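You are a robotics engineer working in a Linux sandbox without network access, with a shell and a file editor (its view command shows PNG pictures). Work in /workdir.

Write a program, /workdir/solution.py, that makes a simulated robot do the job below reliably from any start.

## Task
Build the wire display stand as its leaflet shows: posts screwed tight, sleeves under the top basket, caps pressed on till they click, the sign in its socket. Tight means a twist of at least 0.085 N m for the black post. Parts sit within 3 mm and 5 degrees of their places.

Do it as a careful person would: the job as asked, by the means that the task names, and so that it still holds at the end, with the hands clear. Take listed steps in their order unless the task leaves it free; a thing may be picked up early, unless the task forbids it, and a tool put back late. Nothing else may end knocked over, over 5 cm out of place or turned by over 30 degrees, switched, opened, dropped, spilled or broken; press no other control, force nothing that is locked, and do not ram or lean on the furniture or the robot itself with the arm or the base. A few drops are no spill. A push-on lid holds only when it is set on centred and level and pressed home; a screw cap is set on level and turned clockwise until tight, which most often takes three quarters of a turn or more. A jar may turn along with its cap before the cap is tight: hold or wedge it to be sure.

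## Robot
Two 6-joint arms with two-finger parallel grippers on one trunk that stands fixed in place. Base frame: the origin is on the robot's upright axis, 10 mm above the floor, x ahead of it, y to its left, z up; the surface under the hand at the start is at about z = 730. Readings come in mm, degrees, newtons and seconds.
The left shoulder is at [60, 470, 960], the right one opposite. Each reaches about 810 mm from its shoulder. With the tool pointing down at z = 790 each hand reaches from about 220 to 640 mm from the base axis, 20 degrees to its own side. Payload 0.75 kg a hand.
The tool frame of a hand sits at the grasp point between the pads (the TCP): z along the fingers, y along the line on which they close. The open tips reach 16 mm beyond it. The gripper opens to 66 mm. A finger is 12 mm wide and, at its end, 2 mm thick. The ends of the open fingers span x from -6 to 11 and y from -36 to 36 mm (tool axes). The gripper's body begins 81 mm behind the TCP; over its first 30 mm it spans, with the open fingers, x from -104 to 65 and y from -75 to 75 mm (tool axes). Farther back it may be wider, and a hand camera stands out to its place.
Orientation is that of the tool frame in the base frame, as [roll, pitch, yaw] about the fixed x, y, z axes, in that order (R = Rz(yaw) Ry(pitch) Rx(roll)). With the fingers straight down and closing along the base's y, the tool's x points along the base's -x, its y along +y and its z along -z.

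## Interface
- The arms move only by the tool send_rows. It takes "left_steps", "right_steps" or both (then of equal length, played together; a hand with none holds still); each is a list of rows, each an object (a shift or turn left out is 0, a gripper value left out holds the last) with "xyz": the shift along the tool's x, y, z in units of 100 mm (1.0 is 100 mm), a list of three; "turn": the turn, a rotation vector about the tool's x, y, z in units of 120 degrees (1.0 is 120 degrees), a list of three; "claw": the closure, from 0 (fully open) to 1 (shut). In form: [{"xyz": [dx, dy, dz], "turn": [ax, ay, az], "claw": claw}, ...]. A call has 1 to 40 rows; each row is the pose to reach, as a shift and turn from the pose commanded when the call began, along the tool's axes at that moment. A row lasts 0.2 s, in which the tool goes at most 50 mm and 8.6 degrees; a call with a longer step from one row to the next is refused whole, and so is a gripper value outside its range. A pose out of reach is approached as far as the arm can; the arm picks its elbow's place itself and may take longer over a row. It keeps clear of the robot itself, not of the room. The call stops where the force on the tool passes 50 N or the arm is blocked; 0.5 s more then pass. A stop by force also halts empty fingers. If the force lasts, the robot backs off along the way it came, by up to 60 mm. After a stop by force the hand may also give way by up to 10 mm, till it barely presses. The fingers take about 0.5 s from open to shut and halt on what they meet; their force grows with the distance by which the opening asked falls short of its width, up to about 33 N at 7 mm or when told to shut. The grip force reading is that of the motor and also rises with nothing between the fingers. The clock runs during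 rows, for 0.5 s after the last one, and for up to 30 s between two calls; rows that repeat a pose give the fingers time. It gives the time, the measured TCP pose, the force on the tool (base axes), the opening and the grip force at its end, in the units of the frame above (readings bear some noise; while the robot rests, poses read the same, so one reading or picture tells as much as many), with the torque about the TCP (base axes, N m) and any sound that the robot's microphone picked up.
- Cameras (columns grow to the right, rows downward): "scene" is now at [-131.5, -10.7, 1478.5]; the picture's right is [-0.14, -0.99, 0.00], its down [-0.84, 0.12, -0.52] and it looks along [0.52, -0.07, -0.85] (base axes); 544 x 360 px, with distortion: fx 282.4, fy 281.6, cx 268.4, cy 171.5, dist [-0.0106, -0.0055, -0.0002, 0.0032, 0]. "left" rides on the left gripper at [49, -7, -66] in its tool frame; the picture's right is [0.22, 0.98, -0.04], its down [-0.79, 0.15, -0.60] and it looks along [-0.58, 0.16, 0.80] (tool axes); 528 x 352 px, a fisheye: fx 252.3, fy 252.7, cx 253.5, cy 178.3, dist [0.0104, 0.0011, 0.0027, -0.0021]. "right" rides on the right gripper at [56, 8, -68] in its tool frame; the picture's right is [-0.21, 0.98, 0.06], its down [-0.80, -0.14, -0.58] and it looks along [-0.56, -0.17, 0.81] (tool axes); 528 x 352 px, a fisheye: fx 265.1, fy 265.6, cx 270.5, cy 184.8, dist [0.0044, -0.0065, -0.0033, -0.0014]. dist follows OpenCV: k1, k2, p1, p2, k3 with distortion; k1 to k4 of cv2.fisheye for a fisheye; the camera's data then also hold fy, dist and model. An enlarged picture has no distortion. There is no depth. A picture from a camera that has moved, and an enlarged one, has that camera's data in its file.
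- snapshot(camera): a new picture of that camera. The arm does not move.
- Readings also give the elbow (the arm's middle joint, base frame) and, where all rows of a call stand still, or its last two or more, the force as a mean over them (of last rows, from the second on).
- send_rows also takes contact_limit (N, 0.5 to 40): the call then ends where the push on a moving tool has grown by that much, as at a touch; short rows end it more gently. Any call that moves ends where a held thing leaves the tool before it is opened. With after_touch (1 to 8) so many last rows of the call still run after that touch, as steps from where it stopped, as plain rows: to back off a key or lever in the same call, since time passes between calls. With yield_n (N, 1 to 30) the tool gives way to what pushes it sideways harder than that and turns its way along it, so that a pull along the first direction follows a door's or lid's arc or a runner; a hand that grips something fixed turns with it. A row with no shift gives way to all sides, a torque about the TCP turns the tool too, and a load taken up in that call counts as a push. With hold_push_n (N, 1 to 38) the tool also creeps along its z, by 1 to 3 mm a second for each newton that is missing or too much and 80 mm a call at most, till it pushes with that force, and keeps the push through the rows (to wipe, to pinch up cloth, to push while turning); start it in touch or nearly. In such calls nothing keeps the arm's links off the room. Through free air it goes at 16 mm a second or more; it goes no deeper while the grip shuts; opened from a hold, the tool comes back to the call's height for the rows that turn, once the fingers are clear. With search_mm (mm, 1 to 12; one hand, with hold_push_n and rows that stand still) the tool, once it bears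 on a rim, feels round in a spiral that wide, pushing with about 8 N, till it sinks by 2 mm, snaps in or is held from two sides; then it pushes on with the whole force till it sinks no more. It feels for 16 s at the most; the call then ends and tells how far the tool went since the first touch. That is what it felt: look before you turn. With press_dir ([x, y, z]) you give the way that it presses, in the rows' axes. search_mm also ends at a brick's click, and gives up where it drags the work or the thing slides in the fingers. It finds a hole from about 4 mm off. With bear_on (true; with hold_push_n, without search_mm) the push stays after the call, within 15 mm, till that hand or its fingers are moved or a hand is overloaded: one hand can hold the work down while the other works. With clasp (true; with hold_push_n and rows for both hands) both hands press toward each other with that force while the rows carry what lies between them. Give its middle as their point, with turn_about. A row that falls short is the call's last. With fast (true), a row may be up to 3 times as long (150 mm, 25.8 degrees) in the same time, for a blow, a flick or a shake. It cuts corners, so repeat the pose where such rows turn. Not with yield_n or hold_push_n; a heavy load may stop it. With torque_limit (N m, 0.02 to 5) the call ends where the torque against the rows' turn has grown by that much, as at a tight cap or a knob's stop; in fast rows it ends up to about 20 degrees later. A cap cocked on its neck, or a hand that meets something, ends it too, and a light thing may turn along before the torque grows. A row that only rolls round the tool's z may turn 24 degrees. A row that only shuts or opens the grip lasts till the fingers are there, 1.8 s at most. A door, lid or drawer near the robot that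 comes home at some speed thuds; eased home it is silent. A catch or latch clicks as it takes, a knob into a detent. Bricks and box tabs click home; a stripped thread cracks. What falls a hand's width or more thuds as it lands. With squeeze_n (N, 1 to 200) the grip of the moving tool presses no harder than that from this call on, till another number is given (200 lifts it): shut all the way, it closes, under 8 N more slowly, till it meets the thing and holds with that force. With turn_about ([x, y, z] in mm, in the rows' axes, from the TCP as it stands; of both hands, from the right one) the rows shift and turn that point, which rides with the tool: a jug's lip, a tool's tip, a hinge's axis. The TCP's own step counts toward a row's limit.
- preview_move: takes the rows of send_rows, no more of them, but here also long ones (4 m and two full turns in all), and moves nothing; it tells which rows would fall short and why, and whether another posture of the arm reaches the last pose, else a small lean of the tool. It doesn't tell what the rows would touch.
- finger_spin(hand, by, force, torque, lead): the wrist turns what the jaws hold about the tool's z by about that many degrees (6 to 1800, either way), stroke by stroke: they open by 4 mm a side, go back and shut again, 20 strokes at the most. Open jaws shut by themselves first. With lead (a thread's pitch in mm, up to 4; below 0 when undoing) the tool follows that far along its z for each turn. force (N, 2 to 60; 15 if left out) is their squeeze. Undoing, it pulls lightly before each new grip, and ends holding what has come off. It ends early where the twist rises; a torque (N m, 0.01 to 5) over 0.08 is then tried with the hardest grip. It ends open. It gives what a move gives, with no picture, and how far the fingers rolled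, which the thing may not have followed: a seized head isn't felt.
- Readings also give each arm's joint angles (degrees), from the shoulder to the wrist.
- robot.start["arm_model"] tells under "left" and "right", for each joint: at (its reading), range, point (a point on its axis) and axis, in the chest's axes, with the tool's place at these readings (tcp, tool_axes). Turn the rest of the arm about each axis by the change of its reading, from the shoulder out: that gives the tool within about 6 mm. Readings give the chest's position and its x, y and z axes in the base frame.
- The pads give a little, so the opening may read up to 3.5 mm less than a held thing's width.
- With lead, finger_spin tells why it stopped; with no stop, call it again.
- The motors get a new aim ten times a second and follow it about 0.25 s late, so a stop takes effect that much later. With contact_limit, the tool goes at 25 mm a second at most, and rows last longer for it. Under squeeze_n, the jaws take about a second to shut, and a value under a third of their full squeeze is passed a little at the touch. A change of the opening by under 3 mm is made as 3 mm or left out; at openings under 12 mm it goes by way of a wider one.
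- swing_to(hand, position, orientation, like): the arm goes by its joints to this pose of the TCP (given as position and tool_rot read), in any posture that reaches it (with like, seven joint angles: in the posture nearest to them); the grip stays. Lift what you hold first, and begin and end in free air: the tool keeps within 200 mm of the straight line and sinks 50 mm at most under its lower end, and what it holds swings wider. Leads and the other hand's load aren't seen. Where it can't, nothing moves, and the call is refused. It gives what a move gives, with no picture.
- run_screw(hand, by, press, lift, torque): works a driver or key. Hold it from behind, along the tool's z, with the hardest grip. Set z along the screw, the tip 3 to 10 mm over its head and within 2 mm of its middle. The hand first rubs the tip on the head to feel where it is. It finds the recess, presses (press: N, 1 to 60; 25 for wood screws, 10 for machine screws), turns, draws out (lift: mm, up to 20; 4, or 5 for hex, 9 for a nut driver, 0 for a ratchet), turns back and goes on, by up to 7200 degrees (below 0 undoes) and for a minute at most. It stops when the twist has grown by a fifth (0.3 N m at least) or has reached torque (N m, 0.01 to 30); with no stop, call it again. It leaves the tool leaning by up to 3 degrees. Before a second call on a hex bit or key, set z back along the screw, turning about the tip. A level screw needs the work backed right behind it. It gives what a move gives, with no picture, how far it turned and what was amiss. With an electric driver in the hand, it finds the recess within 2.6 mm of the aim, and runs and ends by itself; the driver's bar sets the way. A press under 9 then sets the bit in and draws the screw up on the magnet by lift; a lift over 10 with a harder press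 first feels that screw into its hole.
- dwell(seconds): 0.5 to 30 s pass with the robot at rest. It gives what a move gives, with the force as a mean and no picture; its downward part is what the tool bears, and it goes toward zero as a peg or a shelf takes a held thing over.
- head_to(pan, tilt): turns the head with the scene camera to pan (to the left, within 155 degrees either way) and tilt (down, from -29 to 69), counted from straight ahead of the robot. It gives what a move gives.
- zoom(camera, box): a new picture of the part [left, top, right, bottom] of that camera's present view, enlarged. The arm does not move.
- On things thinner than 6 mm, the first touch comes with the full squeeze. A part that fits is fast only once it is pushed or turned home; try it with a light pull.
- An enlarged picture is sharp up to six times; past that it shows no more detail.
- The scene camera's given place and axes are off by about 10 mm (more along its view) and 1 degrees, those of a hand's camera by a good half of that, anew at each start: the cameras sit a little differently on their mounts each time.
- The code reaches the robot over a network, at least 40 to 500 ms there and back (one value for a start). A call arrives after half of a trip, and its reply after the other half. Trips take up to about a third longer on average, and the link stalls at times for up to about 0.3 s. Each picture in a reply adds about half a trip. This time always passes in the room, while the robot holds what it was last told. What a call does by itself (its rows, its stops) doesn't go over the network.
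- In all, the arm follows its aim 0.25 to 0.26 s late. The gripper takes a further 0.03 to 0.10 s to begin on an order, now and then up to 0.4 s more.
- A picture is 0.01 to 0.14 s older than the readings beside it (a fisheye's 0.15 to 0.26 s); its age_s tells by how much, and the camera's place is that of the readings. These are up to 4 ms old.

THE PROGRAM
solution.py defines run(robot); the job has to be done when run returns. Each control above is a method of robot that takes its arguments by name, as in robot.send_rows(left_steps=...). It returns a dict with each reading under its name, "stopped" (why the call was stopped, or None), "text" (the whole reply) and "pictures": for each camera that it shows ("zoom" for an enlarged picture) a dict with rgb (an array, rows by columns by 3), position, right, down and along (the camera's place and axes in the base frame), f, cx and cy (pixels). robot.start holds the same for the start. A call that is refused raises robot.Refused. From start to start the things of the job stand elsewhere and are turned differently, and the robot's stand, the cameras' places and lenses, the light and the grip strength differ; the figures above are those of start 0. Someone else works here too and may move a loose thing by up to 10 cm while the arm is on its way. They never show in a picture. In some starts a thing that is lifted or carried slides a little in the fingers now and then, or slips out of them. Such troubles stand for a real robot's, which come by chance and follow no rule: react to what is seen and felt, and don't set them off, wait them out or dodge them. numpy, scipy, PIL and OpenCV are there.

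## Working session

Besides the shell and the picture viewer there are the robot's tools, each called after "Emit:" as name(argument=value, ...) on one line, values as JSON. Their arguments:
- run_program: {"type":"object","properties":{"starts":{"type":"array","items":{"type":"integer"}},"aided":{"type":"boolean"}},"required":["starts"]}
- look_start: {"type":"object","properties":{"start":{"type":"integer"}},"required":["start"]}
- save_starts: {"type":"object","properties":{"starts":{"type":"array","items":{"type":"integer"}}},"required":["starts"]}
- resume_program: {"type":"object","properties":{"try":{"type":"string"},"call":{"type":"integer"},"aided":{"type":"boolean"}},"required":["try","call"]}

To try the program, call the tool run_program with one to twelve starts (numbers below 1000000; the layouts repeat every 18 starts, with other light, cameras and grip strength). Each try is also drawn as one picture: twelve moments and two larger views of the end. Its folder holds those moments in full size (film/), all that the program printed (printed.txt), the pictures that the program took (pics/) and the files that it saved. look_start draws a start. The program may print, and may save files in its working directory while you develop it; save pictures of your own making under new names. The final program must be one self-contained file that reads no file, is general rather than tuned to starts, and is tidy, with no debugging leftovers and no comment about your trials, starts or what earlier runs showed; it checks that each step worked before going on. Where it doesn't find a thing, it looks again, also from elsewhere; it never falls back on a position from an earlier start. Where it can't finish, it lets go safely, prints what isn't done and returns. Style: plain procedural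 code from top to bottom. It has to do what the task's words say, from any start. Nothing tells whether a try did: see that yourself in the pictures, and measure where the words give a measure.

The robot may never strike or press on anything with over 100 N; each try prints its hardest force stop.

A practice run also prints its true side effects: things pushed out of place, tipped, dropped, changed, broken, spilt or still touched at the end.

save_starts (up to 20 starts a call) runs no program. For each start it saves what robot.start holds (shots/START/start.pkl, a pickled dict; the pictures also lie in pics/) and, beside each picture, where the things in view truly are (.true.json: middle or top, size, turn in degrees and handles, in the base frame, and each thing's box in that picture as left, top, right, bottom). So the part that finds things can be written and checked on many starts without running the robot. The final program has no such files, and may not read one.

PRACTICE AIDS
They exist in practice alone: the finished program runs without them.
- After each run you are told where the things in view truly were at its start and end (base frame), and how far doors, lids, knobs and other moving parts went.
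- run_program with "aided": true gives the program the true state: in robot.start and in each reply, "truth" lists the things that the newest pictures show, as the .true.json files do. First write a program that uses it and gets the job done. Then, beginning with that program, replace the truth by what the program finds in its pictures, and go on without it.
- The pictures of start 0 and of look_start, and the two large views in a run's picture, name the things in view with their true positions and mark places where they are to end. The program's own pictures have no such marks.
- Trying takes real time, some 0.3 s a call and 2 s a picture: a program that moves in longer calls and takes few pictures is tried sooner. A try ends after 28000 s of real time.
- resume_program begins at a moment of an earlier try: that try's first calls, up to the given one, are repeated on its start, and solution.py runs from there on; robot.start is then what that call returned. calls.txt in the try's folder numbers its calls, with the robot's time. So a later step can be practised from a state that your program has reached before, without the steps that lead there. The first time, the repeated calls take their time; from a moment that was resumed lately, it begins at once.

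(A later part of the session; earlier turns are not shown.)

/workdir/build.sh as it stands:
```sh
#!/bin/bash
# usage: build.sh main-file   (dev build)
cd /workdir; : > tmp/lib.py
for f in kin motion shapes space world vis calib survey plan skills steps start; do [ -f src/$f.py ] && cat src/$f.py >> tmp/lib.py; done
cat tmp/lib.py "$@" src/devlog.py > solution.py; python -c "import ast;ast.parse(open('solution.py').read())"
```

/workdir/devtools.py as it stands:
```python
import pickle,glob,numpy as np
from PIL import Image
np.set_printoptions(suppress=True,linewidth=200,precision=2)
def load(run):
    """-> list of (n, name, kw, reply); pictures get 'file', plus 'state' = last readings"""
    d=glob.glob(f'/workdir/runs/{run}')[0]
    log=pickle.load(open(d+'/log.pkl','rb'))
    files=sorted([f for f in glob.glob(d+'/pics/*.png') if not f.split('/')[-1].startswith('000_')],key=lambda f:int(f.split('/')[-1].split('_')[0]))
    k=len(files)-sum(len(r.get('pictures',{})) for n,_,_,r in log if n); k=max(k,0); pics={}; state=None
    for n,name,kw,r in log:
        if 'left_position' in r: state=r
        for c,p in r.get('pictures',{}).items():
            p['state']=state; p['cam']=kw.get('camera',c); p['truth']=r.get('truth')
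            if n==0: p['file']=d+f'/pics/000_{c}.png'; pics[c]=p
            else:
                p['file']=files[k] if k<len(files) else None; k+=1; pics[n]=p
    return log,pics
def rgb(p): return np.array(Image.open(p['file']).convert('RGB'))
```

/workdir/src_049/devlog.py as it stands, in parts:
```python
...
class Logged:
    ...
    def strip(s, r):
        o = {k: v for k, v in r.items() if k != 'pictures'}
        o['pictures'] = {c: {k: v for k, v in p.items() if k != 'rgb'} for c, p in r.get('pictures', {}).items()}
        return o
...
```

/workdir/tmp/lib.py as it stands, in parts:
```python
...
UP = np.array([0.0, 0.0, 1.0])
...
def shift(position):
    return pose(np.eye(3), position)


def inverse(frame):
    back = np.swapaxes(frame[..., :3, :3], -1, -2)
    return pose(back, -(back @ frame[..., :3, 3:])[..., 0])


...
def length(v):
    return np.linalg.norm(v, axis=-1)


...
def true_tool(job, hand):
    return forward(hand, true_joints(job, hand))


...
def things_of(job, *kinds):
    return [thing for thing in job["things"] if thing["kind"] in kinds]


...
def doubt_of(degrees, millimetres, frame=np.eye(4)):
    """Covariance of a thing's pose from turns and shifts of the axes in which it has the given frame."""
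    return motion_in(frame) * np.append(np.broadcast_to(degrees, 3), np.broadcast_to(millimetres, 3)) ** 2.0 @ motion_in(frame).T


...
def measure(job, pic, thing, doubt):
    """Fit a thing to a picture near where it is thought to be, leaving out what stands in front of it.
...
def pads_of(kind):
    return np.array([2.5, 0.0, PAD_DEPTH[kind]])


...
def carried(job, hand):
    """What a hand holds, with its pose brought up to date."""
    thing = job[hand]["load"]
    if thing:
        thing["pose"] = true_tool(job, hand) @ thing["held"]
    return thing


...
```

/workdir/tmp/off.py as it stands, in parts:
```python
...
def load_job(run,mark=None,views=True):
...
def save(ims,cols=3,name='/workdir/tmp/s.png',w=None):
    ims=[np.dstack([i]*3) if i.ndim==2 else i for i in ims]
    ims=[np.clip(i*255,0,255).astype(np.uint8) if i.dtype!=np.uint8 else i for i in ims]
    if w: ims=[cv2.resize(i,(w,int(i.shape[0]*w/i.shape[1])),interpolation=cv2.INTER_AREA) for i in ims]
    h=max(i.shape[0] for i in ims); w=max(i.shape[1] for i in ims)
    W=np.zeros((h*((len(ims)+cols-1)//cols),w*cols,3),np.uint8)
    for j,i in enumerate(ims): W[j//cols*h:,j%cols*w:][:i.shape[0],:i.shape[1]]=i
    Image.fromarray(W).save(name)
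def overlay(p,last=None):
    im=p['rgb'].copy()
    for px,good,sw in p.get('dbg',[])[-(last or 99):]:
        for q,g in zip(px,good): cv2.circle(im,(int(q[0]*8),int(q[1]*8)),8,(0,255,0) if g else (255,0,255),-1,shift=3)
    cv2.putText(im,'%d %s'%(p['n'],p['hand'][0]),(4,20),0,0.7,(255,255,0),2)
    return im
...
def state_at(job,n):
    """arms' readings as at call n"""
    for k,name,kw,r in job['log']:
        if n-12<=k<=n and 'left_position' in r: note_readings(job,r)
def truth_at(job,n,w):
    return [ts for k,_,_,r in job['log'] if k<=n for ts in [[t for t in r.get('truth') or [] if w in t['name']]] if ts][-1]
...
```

View /workdir/tmp/s.png

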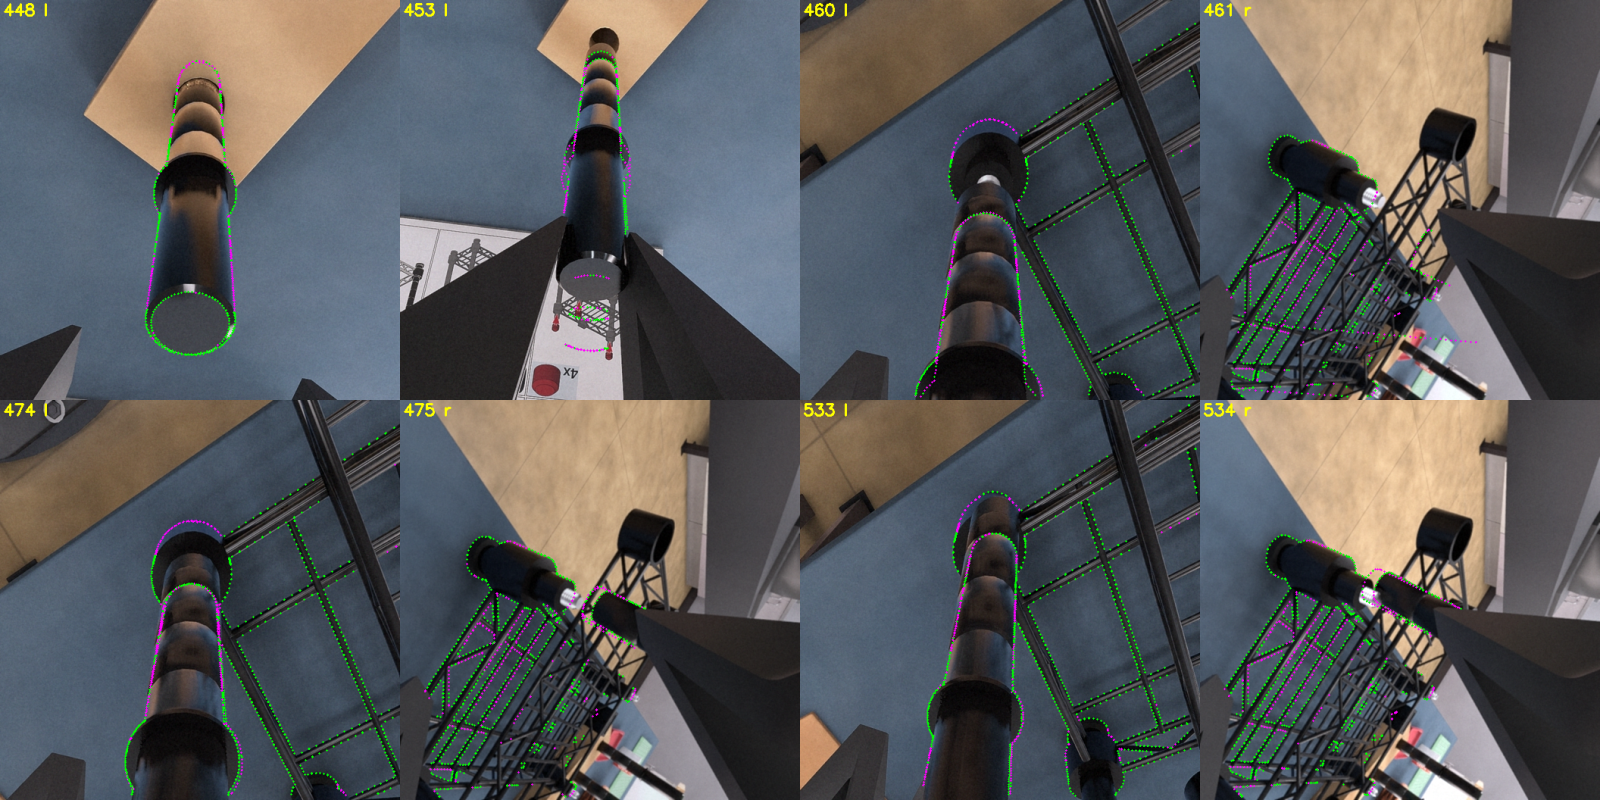

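```bash
cd /workdir && ./build.sh && cd tmp && cat > v5.py <<'EOF'
from off import *
job=load_job('055_start193',None,False); print([m for m in job['ex']['marks'] if 'post' in m])
job=load_job('055_start193','post0',False); state_at(job,450)
post=min(things_of(job,'post'),key=lambda p:length(p['pose'][:2,3]-true_tool(job,'left')[:2,3]))
t=truth_at(job,448,'black post'); print([x['centre'] for x in t],[x['centre'] for x in truth_at(job,453,'black post')])
post['pose']=post['pose']@shift([1.8,1.5,0])
held=inverse(true_tool(job,'left'))@post['pose']; z0=true_tool(job,'left')[2,3]
state_at(job,453); print(true_tool(job,'left')[2,3]-z0)
job['left']['load']=post; post.update(state='held',held=held); carried(job,'left')
pic=job['pic'](453); ims=[]
for dz in (0,-4,-8,-12,-16,-20):
    pic['dbg']=[]
    f=measure(job,pic,dict(post,pose=post['pose']@shift(dz*UP)),doubt_of((1,3,1),(1.5,0.7,1.5),shift(-pads_of('post'))@held))
    print(dz,f['share'],f['count'],(inverse(post['pose'])@f['pose'])[:3,3]); ims.append(overlay(pic,1))
for lv in (((1.2,5,1.2),(3,.7,3)),((1.2,14,1.2),(8,.7,8)),((1.2,5,1.2),(2,.7,8))):
    f=measure(job,pic,post,doubt_of(*lv,held)); print(lv,f['share'],f['count'],(inverse(post['pose'])@f['pose'])[:3,3])
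save(ims[2:],4,w=400)
EOF
python v5.py; cd ..; cat runs/04[89]*/notes.txt runs/055*/notes.txt | grep -A5 'probe post' | grep ' seen' | sed 's/.*seen \[//; s/\].*//' | awk '{d=sqrt($1*$1+$2*$2); h[int(d*2)/2]++} END{for(k in h) print k,h[k]}' | sort -n
```

```text
['has-post0', 'on-post0', 'post0', 'has-post3', 'on-post3']
[[437.0, 401.0, 811.0], [482.0, 372.0, 811.0], [461.0, 81.0, 863.0], [571.0, 314.0, 811.0]] [[437.0, 401.0, 811.0], [482.0, 372.0, 811.0], [461.0, 81.0, 863.0], [570.0, 313.0, 869.0]]
71.5209722796908
0 0.40872768 91.96373 [-4.97  0.15 -0.81]
-4 0.19176188 18.217379 [-10.64   1.15  -4.42]
-8 0.3031745 25.769833 [-9.58  1.02 -8.64]
-12 0.4496296 35.970367 [ -8.79   1.03 -12.06]
-16 0.31780902 24.153484 [ -7.87   1.07 -16.19]
-20 0.3296998 25.386885 [ -6.96   1.25 -20.23]
((1.2, 5, 1.2), (3, 0.7, 3)) 0.46054038 107.30591 [ 0.12  0.64 -6.28]
((1.2, 14, 1.2), (8, 0.7, 8)) 0.6236864 149.68472 [ -1.79   0.36 -12.56]
((1.2, 5, 1.2), (2, 0.7, 8)) 0.5912173 138.93607 [-2.69  0.31 -9.61]
0 108
0.5 23
1 6
1.5 2
4 1
5.5 1
6.5 1
```

View /workdir/tmp/s.png

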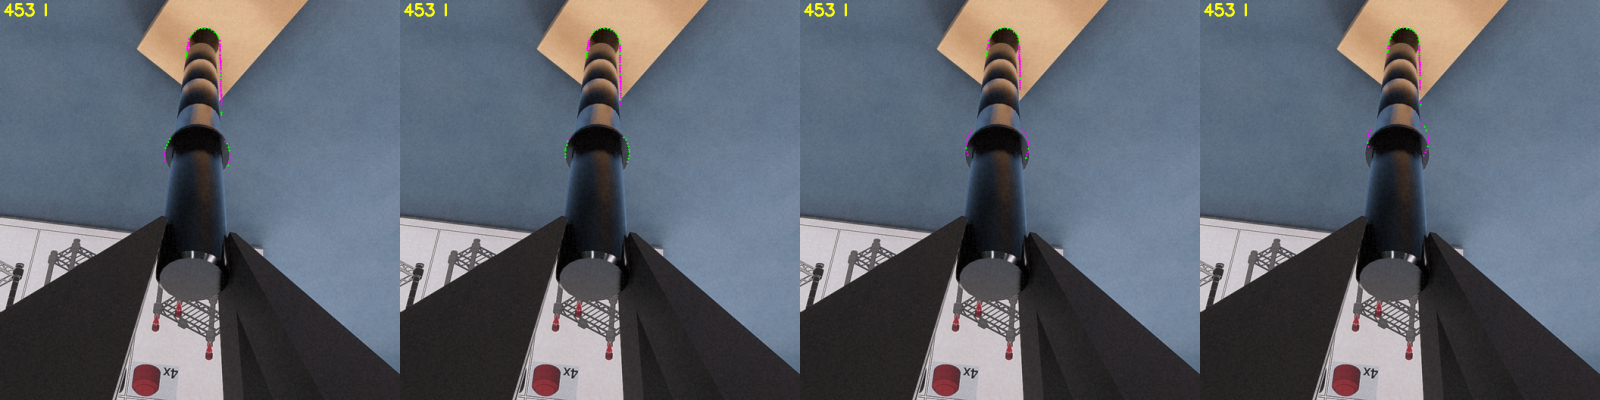

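```bash
cd /workdir/tmp && cat > v6.py <<'EOF'
import glob,re,numpy as np
rows={}
for f in sorted(glob.glob('../runs/04[3-9]_*/notes.txt')+glob.glob('../runs/055_*/notes.txt')):
    held=None; first=False
    for l in open(f):
        if 'MARK has-' in l: held=re.search(r'has-([a-z]+)',l).group(1); first=True
        elif ' probe ' in l or 'TROUBLE' in l: held=None
        elif held and '  fit' in l and ' %s '%held in l:
            w=l.split(); v=np.array([float(x) for x in re.findall(r'-?\d+\.\d*',l[l.index('['):])])
            n,k,sh=int(w[0]),int(w[2]),float(w[4])
            own = first or k==n-1
            if own:
                rows.setdefault((held,first),[]).append(sh)
                if abs(v[5])>3 or abs(v[:3]).max()>4: print(f[8:20],l.strip()[:110])
            first=False
for k,v in rows.items(): print(k,len(v),np.percentile(v,[1,5,25,50,75]).round(2))
EOF
python v6.py
```

```text
043_start96/ 1095   fit 1095 basket 0.80 601 [ 0.02 -1.5   0.1 ] [ 0.32  0.14 -3.13]
043_start98/ 921   fit 920 basket 0.81 532 [ 0.37 -0.16  0.04] [ 0.22 -0.05 -5.82]
044_start102 825   fit 825 sleeve 0.96 176 [-0.05 -0.07  0.01] [-0.52 -0.59 -3.53]
044_start103 1229   fit 1228 sign 0.96 249 [-0.63 -4.21  0.84] [5.23 0.38 5.87]
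044_start116 1030   fit 1030 basket 0.82 637 [-0.22 -1.7  -0.05] [ 0.51  0.03 -3.02]
045_start110 1053   fit 1053 basket 0.86 908 [ 0.17 -1.65  0.67] [ 0.65 -0.94 -3.17]
045_start113 1213   fit 1213 sign 0.77 59 [-0.21 -0.78 -0.3 ] [-2.08 -2.13 -3.65]
045_start118 1182   fit 1181 cap 1.00 92 [-0.12  0.16  0.01] [ 0.14 -0.16 -3.52]
045_start119 1338   fit 1338 sign 0.64 43 [ 0.05  0.17 -0.27] [-3.63 -1.34 -3.36]
045_start119 1345   fit 1344 sign 0.97 68 [-0.2  -0.27  0.24] [3.98 0.57 4.39]
045_start123 1406   fit 1405 sign 0.79 75 [-0.07  0.    0.06] [4.8  1.35 3.24]
045_start133 1359   fit 1359 sign 0.81 67 [-0.2  -1.03 -0.38] [-2.5  -2.05 -3.39]
045_start133 1367   fit 1366 sign 0.90 87 [-0.13 -0.13  0.07] [5.7  0.83 3.9 ]
045_start134 977   fit 976 sleeve 0.92 79 [ 0.37 -0.72 -0.01] [ 0.44  0.06 -3.69]
046_start128 1057   fit 1057 basket 0.86 749 [ 0.15 -1.89  0.19] [ 0.42 -0.39 -3.97]
046_start132 1064   fit 1064 basket 0.75 524 [ 0.04 -1.97  0.51] [ 0.31 -1.06 -3.69]
046_start135 934   fit 934 basket 0.72 573 [-0.54  1.86 -0.1 ] [-0.32  0.37 -7.6 ]
046_start140 1175   fit 1175 basket 0.76 623 [-1.16  1.72  0.36] [-1.02  0.2  -8.97]
046_start142 1438   fit 1438 sign 0.69 59 [-0.16 -0.39  0.06] [-2.33 -1.6  -3.77]
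046_start142 1446   fit 1445 sign 0.90 76 [-0.12 -0.04  0.14] [3.87 0.68 4.77]
046_start143 1289   fit 1289 sign 0.73 72 [-0.03 -0.36 -0.42] [-3.22 -1.36 -3.08]
046_start143 1297   fit 1296 sign 1.00 85 [-0.11  0.    0.06] [4.74 0.51 3.85]
046_start144 1527   fit 1526 sign 0.91 78 [-0.03 -0.09  0.04] [3.61 0.93 3.01]
046_start152 1059   fit 1059 basket 0.86 539 [ 0.3  -1.7   0.31] [ 0.78 -0.71 -3.27]
047_start127 1194   fit 1194 basket 0.77 318 [-0.32  2.32  0.5 ] [-0.43  0.92 -4.15]
047_start137 1316   fit 1316 sign 0.81 70 [-0.27 -0.76 -0.43] [-1.95 -2.87 -3.46]
047_start153 1267   fit 1267 sign 0.97 56 [-0.02 -0.49 -0.16] [-5.57 -0.83 -7.62]
047_start154 753   fit 752 post 0.52 77 [-1.24 -4.1   0.1 ] [ 6.96 -2.8   0.01]
047_start154 1049   fit 1048 basket 0.62 660 [-0.19  0.26 -0.02] [-0.1  -0.12 -3.17]
047_start157 964   fit 964 basket 0.72 492 [-1.58  2.06 -0.01] [-0.62 -0.52 -9.27]
047_start159 1060   fit 1060 sleeve 1.00 197 [-0.12  0.17  0.03] [ 2.09 -1.12 -3.91]
047_start159 1103   fit 1103 basket 0.77 697 [-0.41  2.17 -0.05] [-0.76 -1.02 -8.47]
047_start159 1586   fit 1586 sign 0.79 74 [-0.08 -0.73 -0.48] [-2.64 -2.2  -3.81]
047_start159 1594   fit 1593 sign 0.99 92 [-0.16 -0.33  0.11] [6.01 0.9  4.57]
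047_start160 1076   fit 1075 basket 0.81 692 [-1.87 -0.24  0.08] [ 0.02 -0.66 -7.21]
048_start156 985   fit 985 basket 0.78 549 [ 0.17 -1.85 -0.09] [ 0.4  -0.23 -3.34]
048_start161 1046   fit 1046 basket 0.83 570 [ 0.11 -1.8  -0.08] [ 0.68  0.07 -3.23]
048_start161 1368   fit 1368 sign 0.63 63 [-0.12  0.09 -0.22] [-3.58 -1.87 -3.98]
048_start162 1071   fit 1071 basket 0.87 733 [-1.33  1.48  0.18] [-0.45  0.16 -5.69]
048_start162 1437   fit 1437 sign 0.28 24 [ 0.04 -5.26 -2.9 ] [ 4.38 -4.41  1.69]
048_start162 1445   fit 1444 sign 0.32 32 [ 0.6  -7.5  -0.34] [ 7.2  -0.37  2.33]
048_start163 993   fit 993 basket 0.78 549 [-0.14  1.76 -0.34] [-0.28 -0.64 -3.27]
048_start167 1061   fit 1061 basket 0.83 641 [ 0.12 -1.29  0.28] [ 0.5   0.68 -3.45]
048_start168 976   fit 976 basket 0.84 565 [-0.07 -1.45 -0.33] [ 0.84  0.93 -3.2 ]
049_start163 1032   fit 1032 basket 0.78 550 [-0.5   1.67 -0.33] [-0.23 -0.81 -3.11]
049_start172 1272   fit 1272 sign 0.71 65 [-0.13 -0.34 -0.09] [-2.84 -1.65 -3.65]
049_start172 1280   fit 1279 sign 0.99 86 [-0.12 -0.15  0.12] [4.49 0.62 4.61]
049_start173 989   fit 988 basket 0.79 856 [-0.52  0.35 -0.  ] [ 0.   -0.12 -7.48]
049_start175 906   fit 906 basket 0.71 475 [-0.44  1.53 -0.07] [-0.08  0.04 -3.31]
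049_start178 1421   fit 1421 sign 0.98 47 [0.04 0.13 0.42] [ -1.81  -2.11 -20.96]
055_start180 1188   fit 1188 basket 0.81 806 [-0.12  1.84  0.52] [-0.15  0.76 -3.31]
055_start182 1103   fit 1103 basket 0.85 636 [-0.   -2.07  0.32] [ 0.76 -0.49 -3.49]
055_start193 453   fit 453 post 0.56 129 [ 0.02 -1.48  0.04] [ 2.03 -0.25 -6.11]
055_start196 1333   fit 1333 sign 0.70 67 [-0.21 -0.65  0.03] [-2.36 -1.6  -3.54]
('post', True) 366 [0.64 0.73 0.84 0.88 0.92]
('post', False) 733 [0.54 0.64 0.77 0.86 0.92]
('sleeve', True) 354 [0.73 0.9  0.96 0.98 0.99]
('sleeve', False) 706 [0.81 0.85 0.95 0.98 1.  ]
('basket', True) 86 [0.64 0.67 0.77 0.81 0.85]
('basket', False) 258 [0.62 0.69 0.77 0.82 0.87]
('cap', True) 331 [0.88 0.91 0.95 0.97 0.99]
('cap', False) 660 [0.81 0.86 0.92 0.96 0.98]
('sign', True) 77 [0.49 0.62 0.73 0.85 0.92]
('sign', False) 233 [0.51 0.63 0.81 0.93 0.98]
```

```bash
cd /workdir && wc -l src/*.py && sed -n '/^def fits_of/,/^def /p' src/skills.py && sed -n '/^def watch/,/^def /p' src/skills.py
```

```text
   221 src/calib.py
    55 src/devlog.py
   190 src/kin.py
   204 src/motion.py
   337 src/plan.py
   117 src/shapes.py
   663 src/skills.py
   124 src/space.py
    69 src/start.py
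   371 src/steps.py
   234 src/survey.py
   375 src/vis.py
    59 src/world.py
  3019 total
def fits_of(job, pics, thing):
    """Fit a thing to each picture. If one of them shows it badly, see whether it has slipped or been pushed."""
    tries = []
    if thing["state"] == "held":
        about = thing["pose"] @ inverse(thing["held"])
        sway, give = {"basket": (0.7, 4.0), "sign": (0.1, 0.3)}.get(thing["kind"], (0.7, 1.2))
        levels = ((sway, 0.7, sway), 0.6), ((give, 5, give), (3, 0.7, 3)), ((give, 14, give), (8, 0.7, 8))
    else:
        about, levels = pics[0]["tool"], ((0.08, 0.5), (0.8, 2.5))
    for degrees, millimetres in levels:
        unsettle(thing, degrees, millimetres, about)
        if tries and thing["kind"] in WANTED and thing["state"] != "held":
            unsettle(thing, 8.0 if thing["kind"] in ("sleeve", "cap") else 2.0, 1.0)
        fits = [measure(job, pic, thing, thing["doubt"] + (j > 0) * doubt_of(0.25, 1.2, inverse(pic["pose"]) @ thing["pose"]))
                for j, pic in enumerate(pics)]
        known = ([fit["pose"] for fit in fits if fit["sure"] and is_good(fit)] + [thing["pose"]])[0]
        for fit in fits:
            fit["share"] *= fit["sure"] or abs(pose_gap(fit["pose"], known, SIGN_TOP * UP)[:3] @ known[:3, 2]) < 8
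        tries.append((sum(fit["share"] for fit in fits) - 0.12 * len(tries), fits, thing["doubt"]))
        if all(fit["share"] > 0.95 - 0.2 * len(tries) or not fit["count"] for fit in fits) and any(map(is_good, fits)):
            break
    _, fits, thing["doubt"] = max(tries, key=lambda one: one[0])
    return fits


def observe(job, pics, things):
def watch(job, hand, thing, target, drop):
    """Bring a hand's camera to see the other hand's work from the side, clear of its way down. Tells whether it found a place."""
    set_grip(job, hand, FULL_OPENING)
    distances = (260, 300, 340) if thing["kind"] == "basket" else (130, 160, 200, 250, 300)
    q, cameras = viewpoints(job, hand, target, distances, (-60, -30, 0, 30, 60), 18.0, job["things"])
    clear = gap_to_other_arm(job, hand, q, hand_balls(job, hand), drop) > 15
    if not clear.any():
        return False
    q, cameras, worker = q[clear], cameras[clear], OTHER[hand]
    sight = np.linspace(target + 22 * unit(cameras - target), cameras, 24, axis=1)
    balls = placed_balls(true_tool(job, worker), hand_balls(job, worker, job[worker]["width"]))
    blocked = np.minimum((length(sight[:, :, None] - balls[:, :3]) - balls[:, 3]).min((1, 2)),
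                         ball_gaps(np.insert(sight[:, 2:], 3, 0.0, axis=-1), obstacles(job)).min(-1))
    ways = unit(cameras - target)
    own_way = unit(apply(true_tool(job, worker) @ job[worker]["mount"], ORIGIN) - target)
    cost = (length(cameras - target) / 80 + np.maximum(14 - blocked, 0) / 4 + 2 * (ways @ own_way) ** 2
            + 6 * (ways[:, 2] - 0.6) ** 2 + posture_cost(q) / 4 + askance_cost(cameras, [thing]))
    travel(job, hand, q[np.argmin(cost + variety(job, len(q)))])
    return True


def insert(job, hand, corner=0):
```

```bash
cd /workdir && grep -n '^def ' src/skills.py src/steps.py src/start.py
```

```text
src/skills.py:5:def set_pose(job, thing, frame):
src/skills.py:16:def unsettle(thing, degrees, millimetres, about=None):
src/skills.py:21:def is_good(fit):
src/skills.py:25:def fits_of(job, pics, thing):
src/skills.py:50:def observe(job, pics, things):
src/skills.py:82:def carried(job, hand):
src/skills.py:90:def look(job, hands, things, points):
src/skills.py:99:def close_distances(points):
src/skills.py:103:def inspect(job, hand, things, cameras):
src/skills.py:111:def locate(job, hand, part):
src/skills.py:119:def around(frame, *half):
src/skills.py:128:def is_gripping(job, hand, kind):
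src/skills.py:132:def check_grip(job, hand):
src/skills.py:138:def slide_to(job, hand, tool, step=5.0):
src/skills.py:143:def leaned(hand, tool, degrees):
src/skills.py:149:def pose_above(job, hand, tool, least):
src/skills.py:160:def come_above(job, hand, tool, least):
src/skills.py:164:def rise(job, hand, least):
src/skills.py:174:def is_screened(job, hand, thing, tool):
src/skills.py:181:def close_in(job, hand, thing, tool, lift, up=UP):
src/skills.py:208:def grip(job, hand, thing, goal):
src/skills.py:225:def take_hold(job, hand, thing, tool):
src/skills.py:238:def take(job, hand, thing, tool):
src/skills.py:251:def let_go(job, hand, state):
src/skills.py:259:def pass_on(job, giver):
src/skills.py:288:def leaving_costs(job, hand, frames, lift, prisms):
src/skills.py:295:def stance_for(job, hand, frames, lift, prisms):
src/skills.py:303:def put(job, hand, spots):
src/skills.py:328:def empty_hands(job):
src/skills.py:340:def drag_by(job, thing, way):
src/skills.py:375:def watch(job, hand, thing, target, drop):
src/skills.py:396:def insert(job, hand, corner=0):
src/skills.py:469:def seat_error(job, thing):
src/skills.py:475:def sits_right(job, thing, proud=0.0):
src/skills.py:481:def nearer_hand(job, thing):
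src/skills.py:488:def is_on_seat(job, thing, proud=0.0):
src/skills.py:501:def roll(job, hand, degrees, step, **options):
src/skills.py:507:def steady(job, hand, post):
src/skills.py:535:def screw_in(job, post):
src/skills.py:586:def press_home(job, cap):
src/skills.py:630:def overhang(job, sign):
src/skills.py:635:def set_upright(job, sign):
src/steps.py:5:def find_shelf(job, shelf, reach):
src/steps.py:38:def resting_poses(job, part):
src/steps.py:57:def identify(job, part):
src/steps.py:78:def search_table(job):
src/steps.py:106:def draw_back(job):
src/steps.py:126:def recover(job):
src/steps.py:149:def check_parts(job):
src/steps.py:158:def make_room(job):
src/steps.py:174:def relay(job, thing, plan):
src/steps.py:181:def park_basket(job):
src/steps.py:196:def shift_board(job, way):
src/steps.py:210:def move_parts(job, reserved, is_in_way):
src/steps.py:219:def base_lane(job):
src/steps.py:227:def taking_cost(job, part, later=False):
src/steps.py:232:def is_covered(job, part):
src/steps.py:241:def uncover_parts(job):
src/steps.py:262:def drag_base(job):
src/steps.py:291:def slide_base(job):
src/steps.py:304:def lay_out_parts(job):
src/steps.py:316:def fetch(job, kind, corner):
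src/steps.py:340:def loaded_hand(job):
src/steps.py:344:def fit_part(job, kind, corner=0):
src/start.py:14:def new_job(robot):
src/start.py:35:def succeeds(job, action, *details):
src/start.py:46:def carry_out(job, steps):
src/start.py:61:def run(robot):
```

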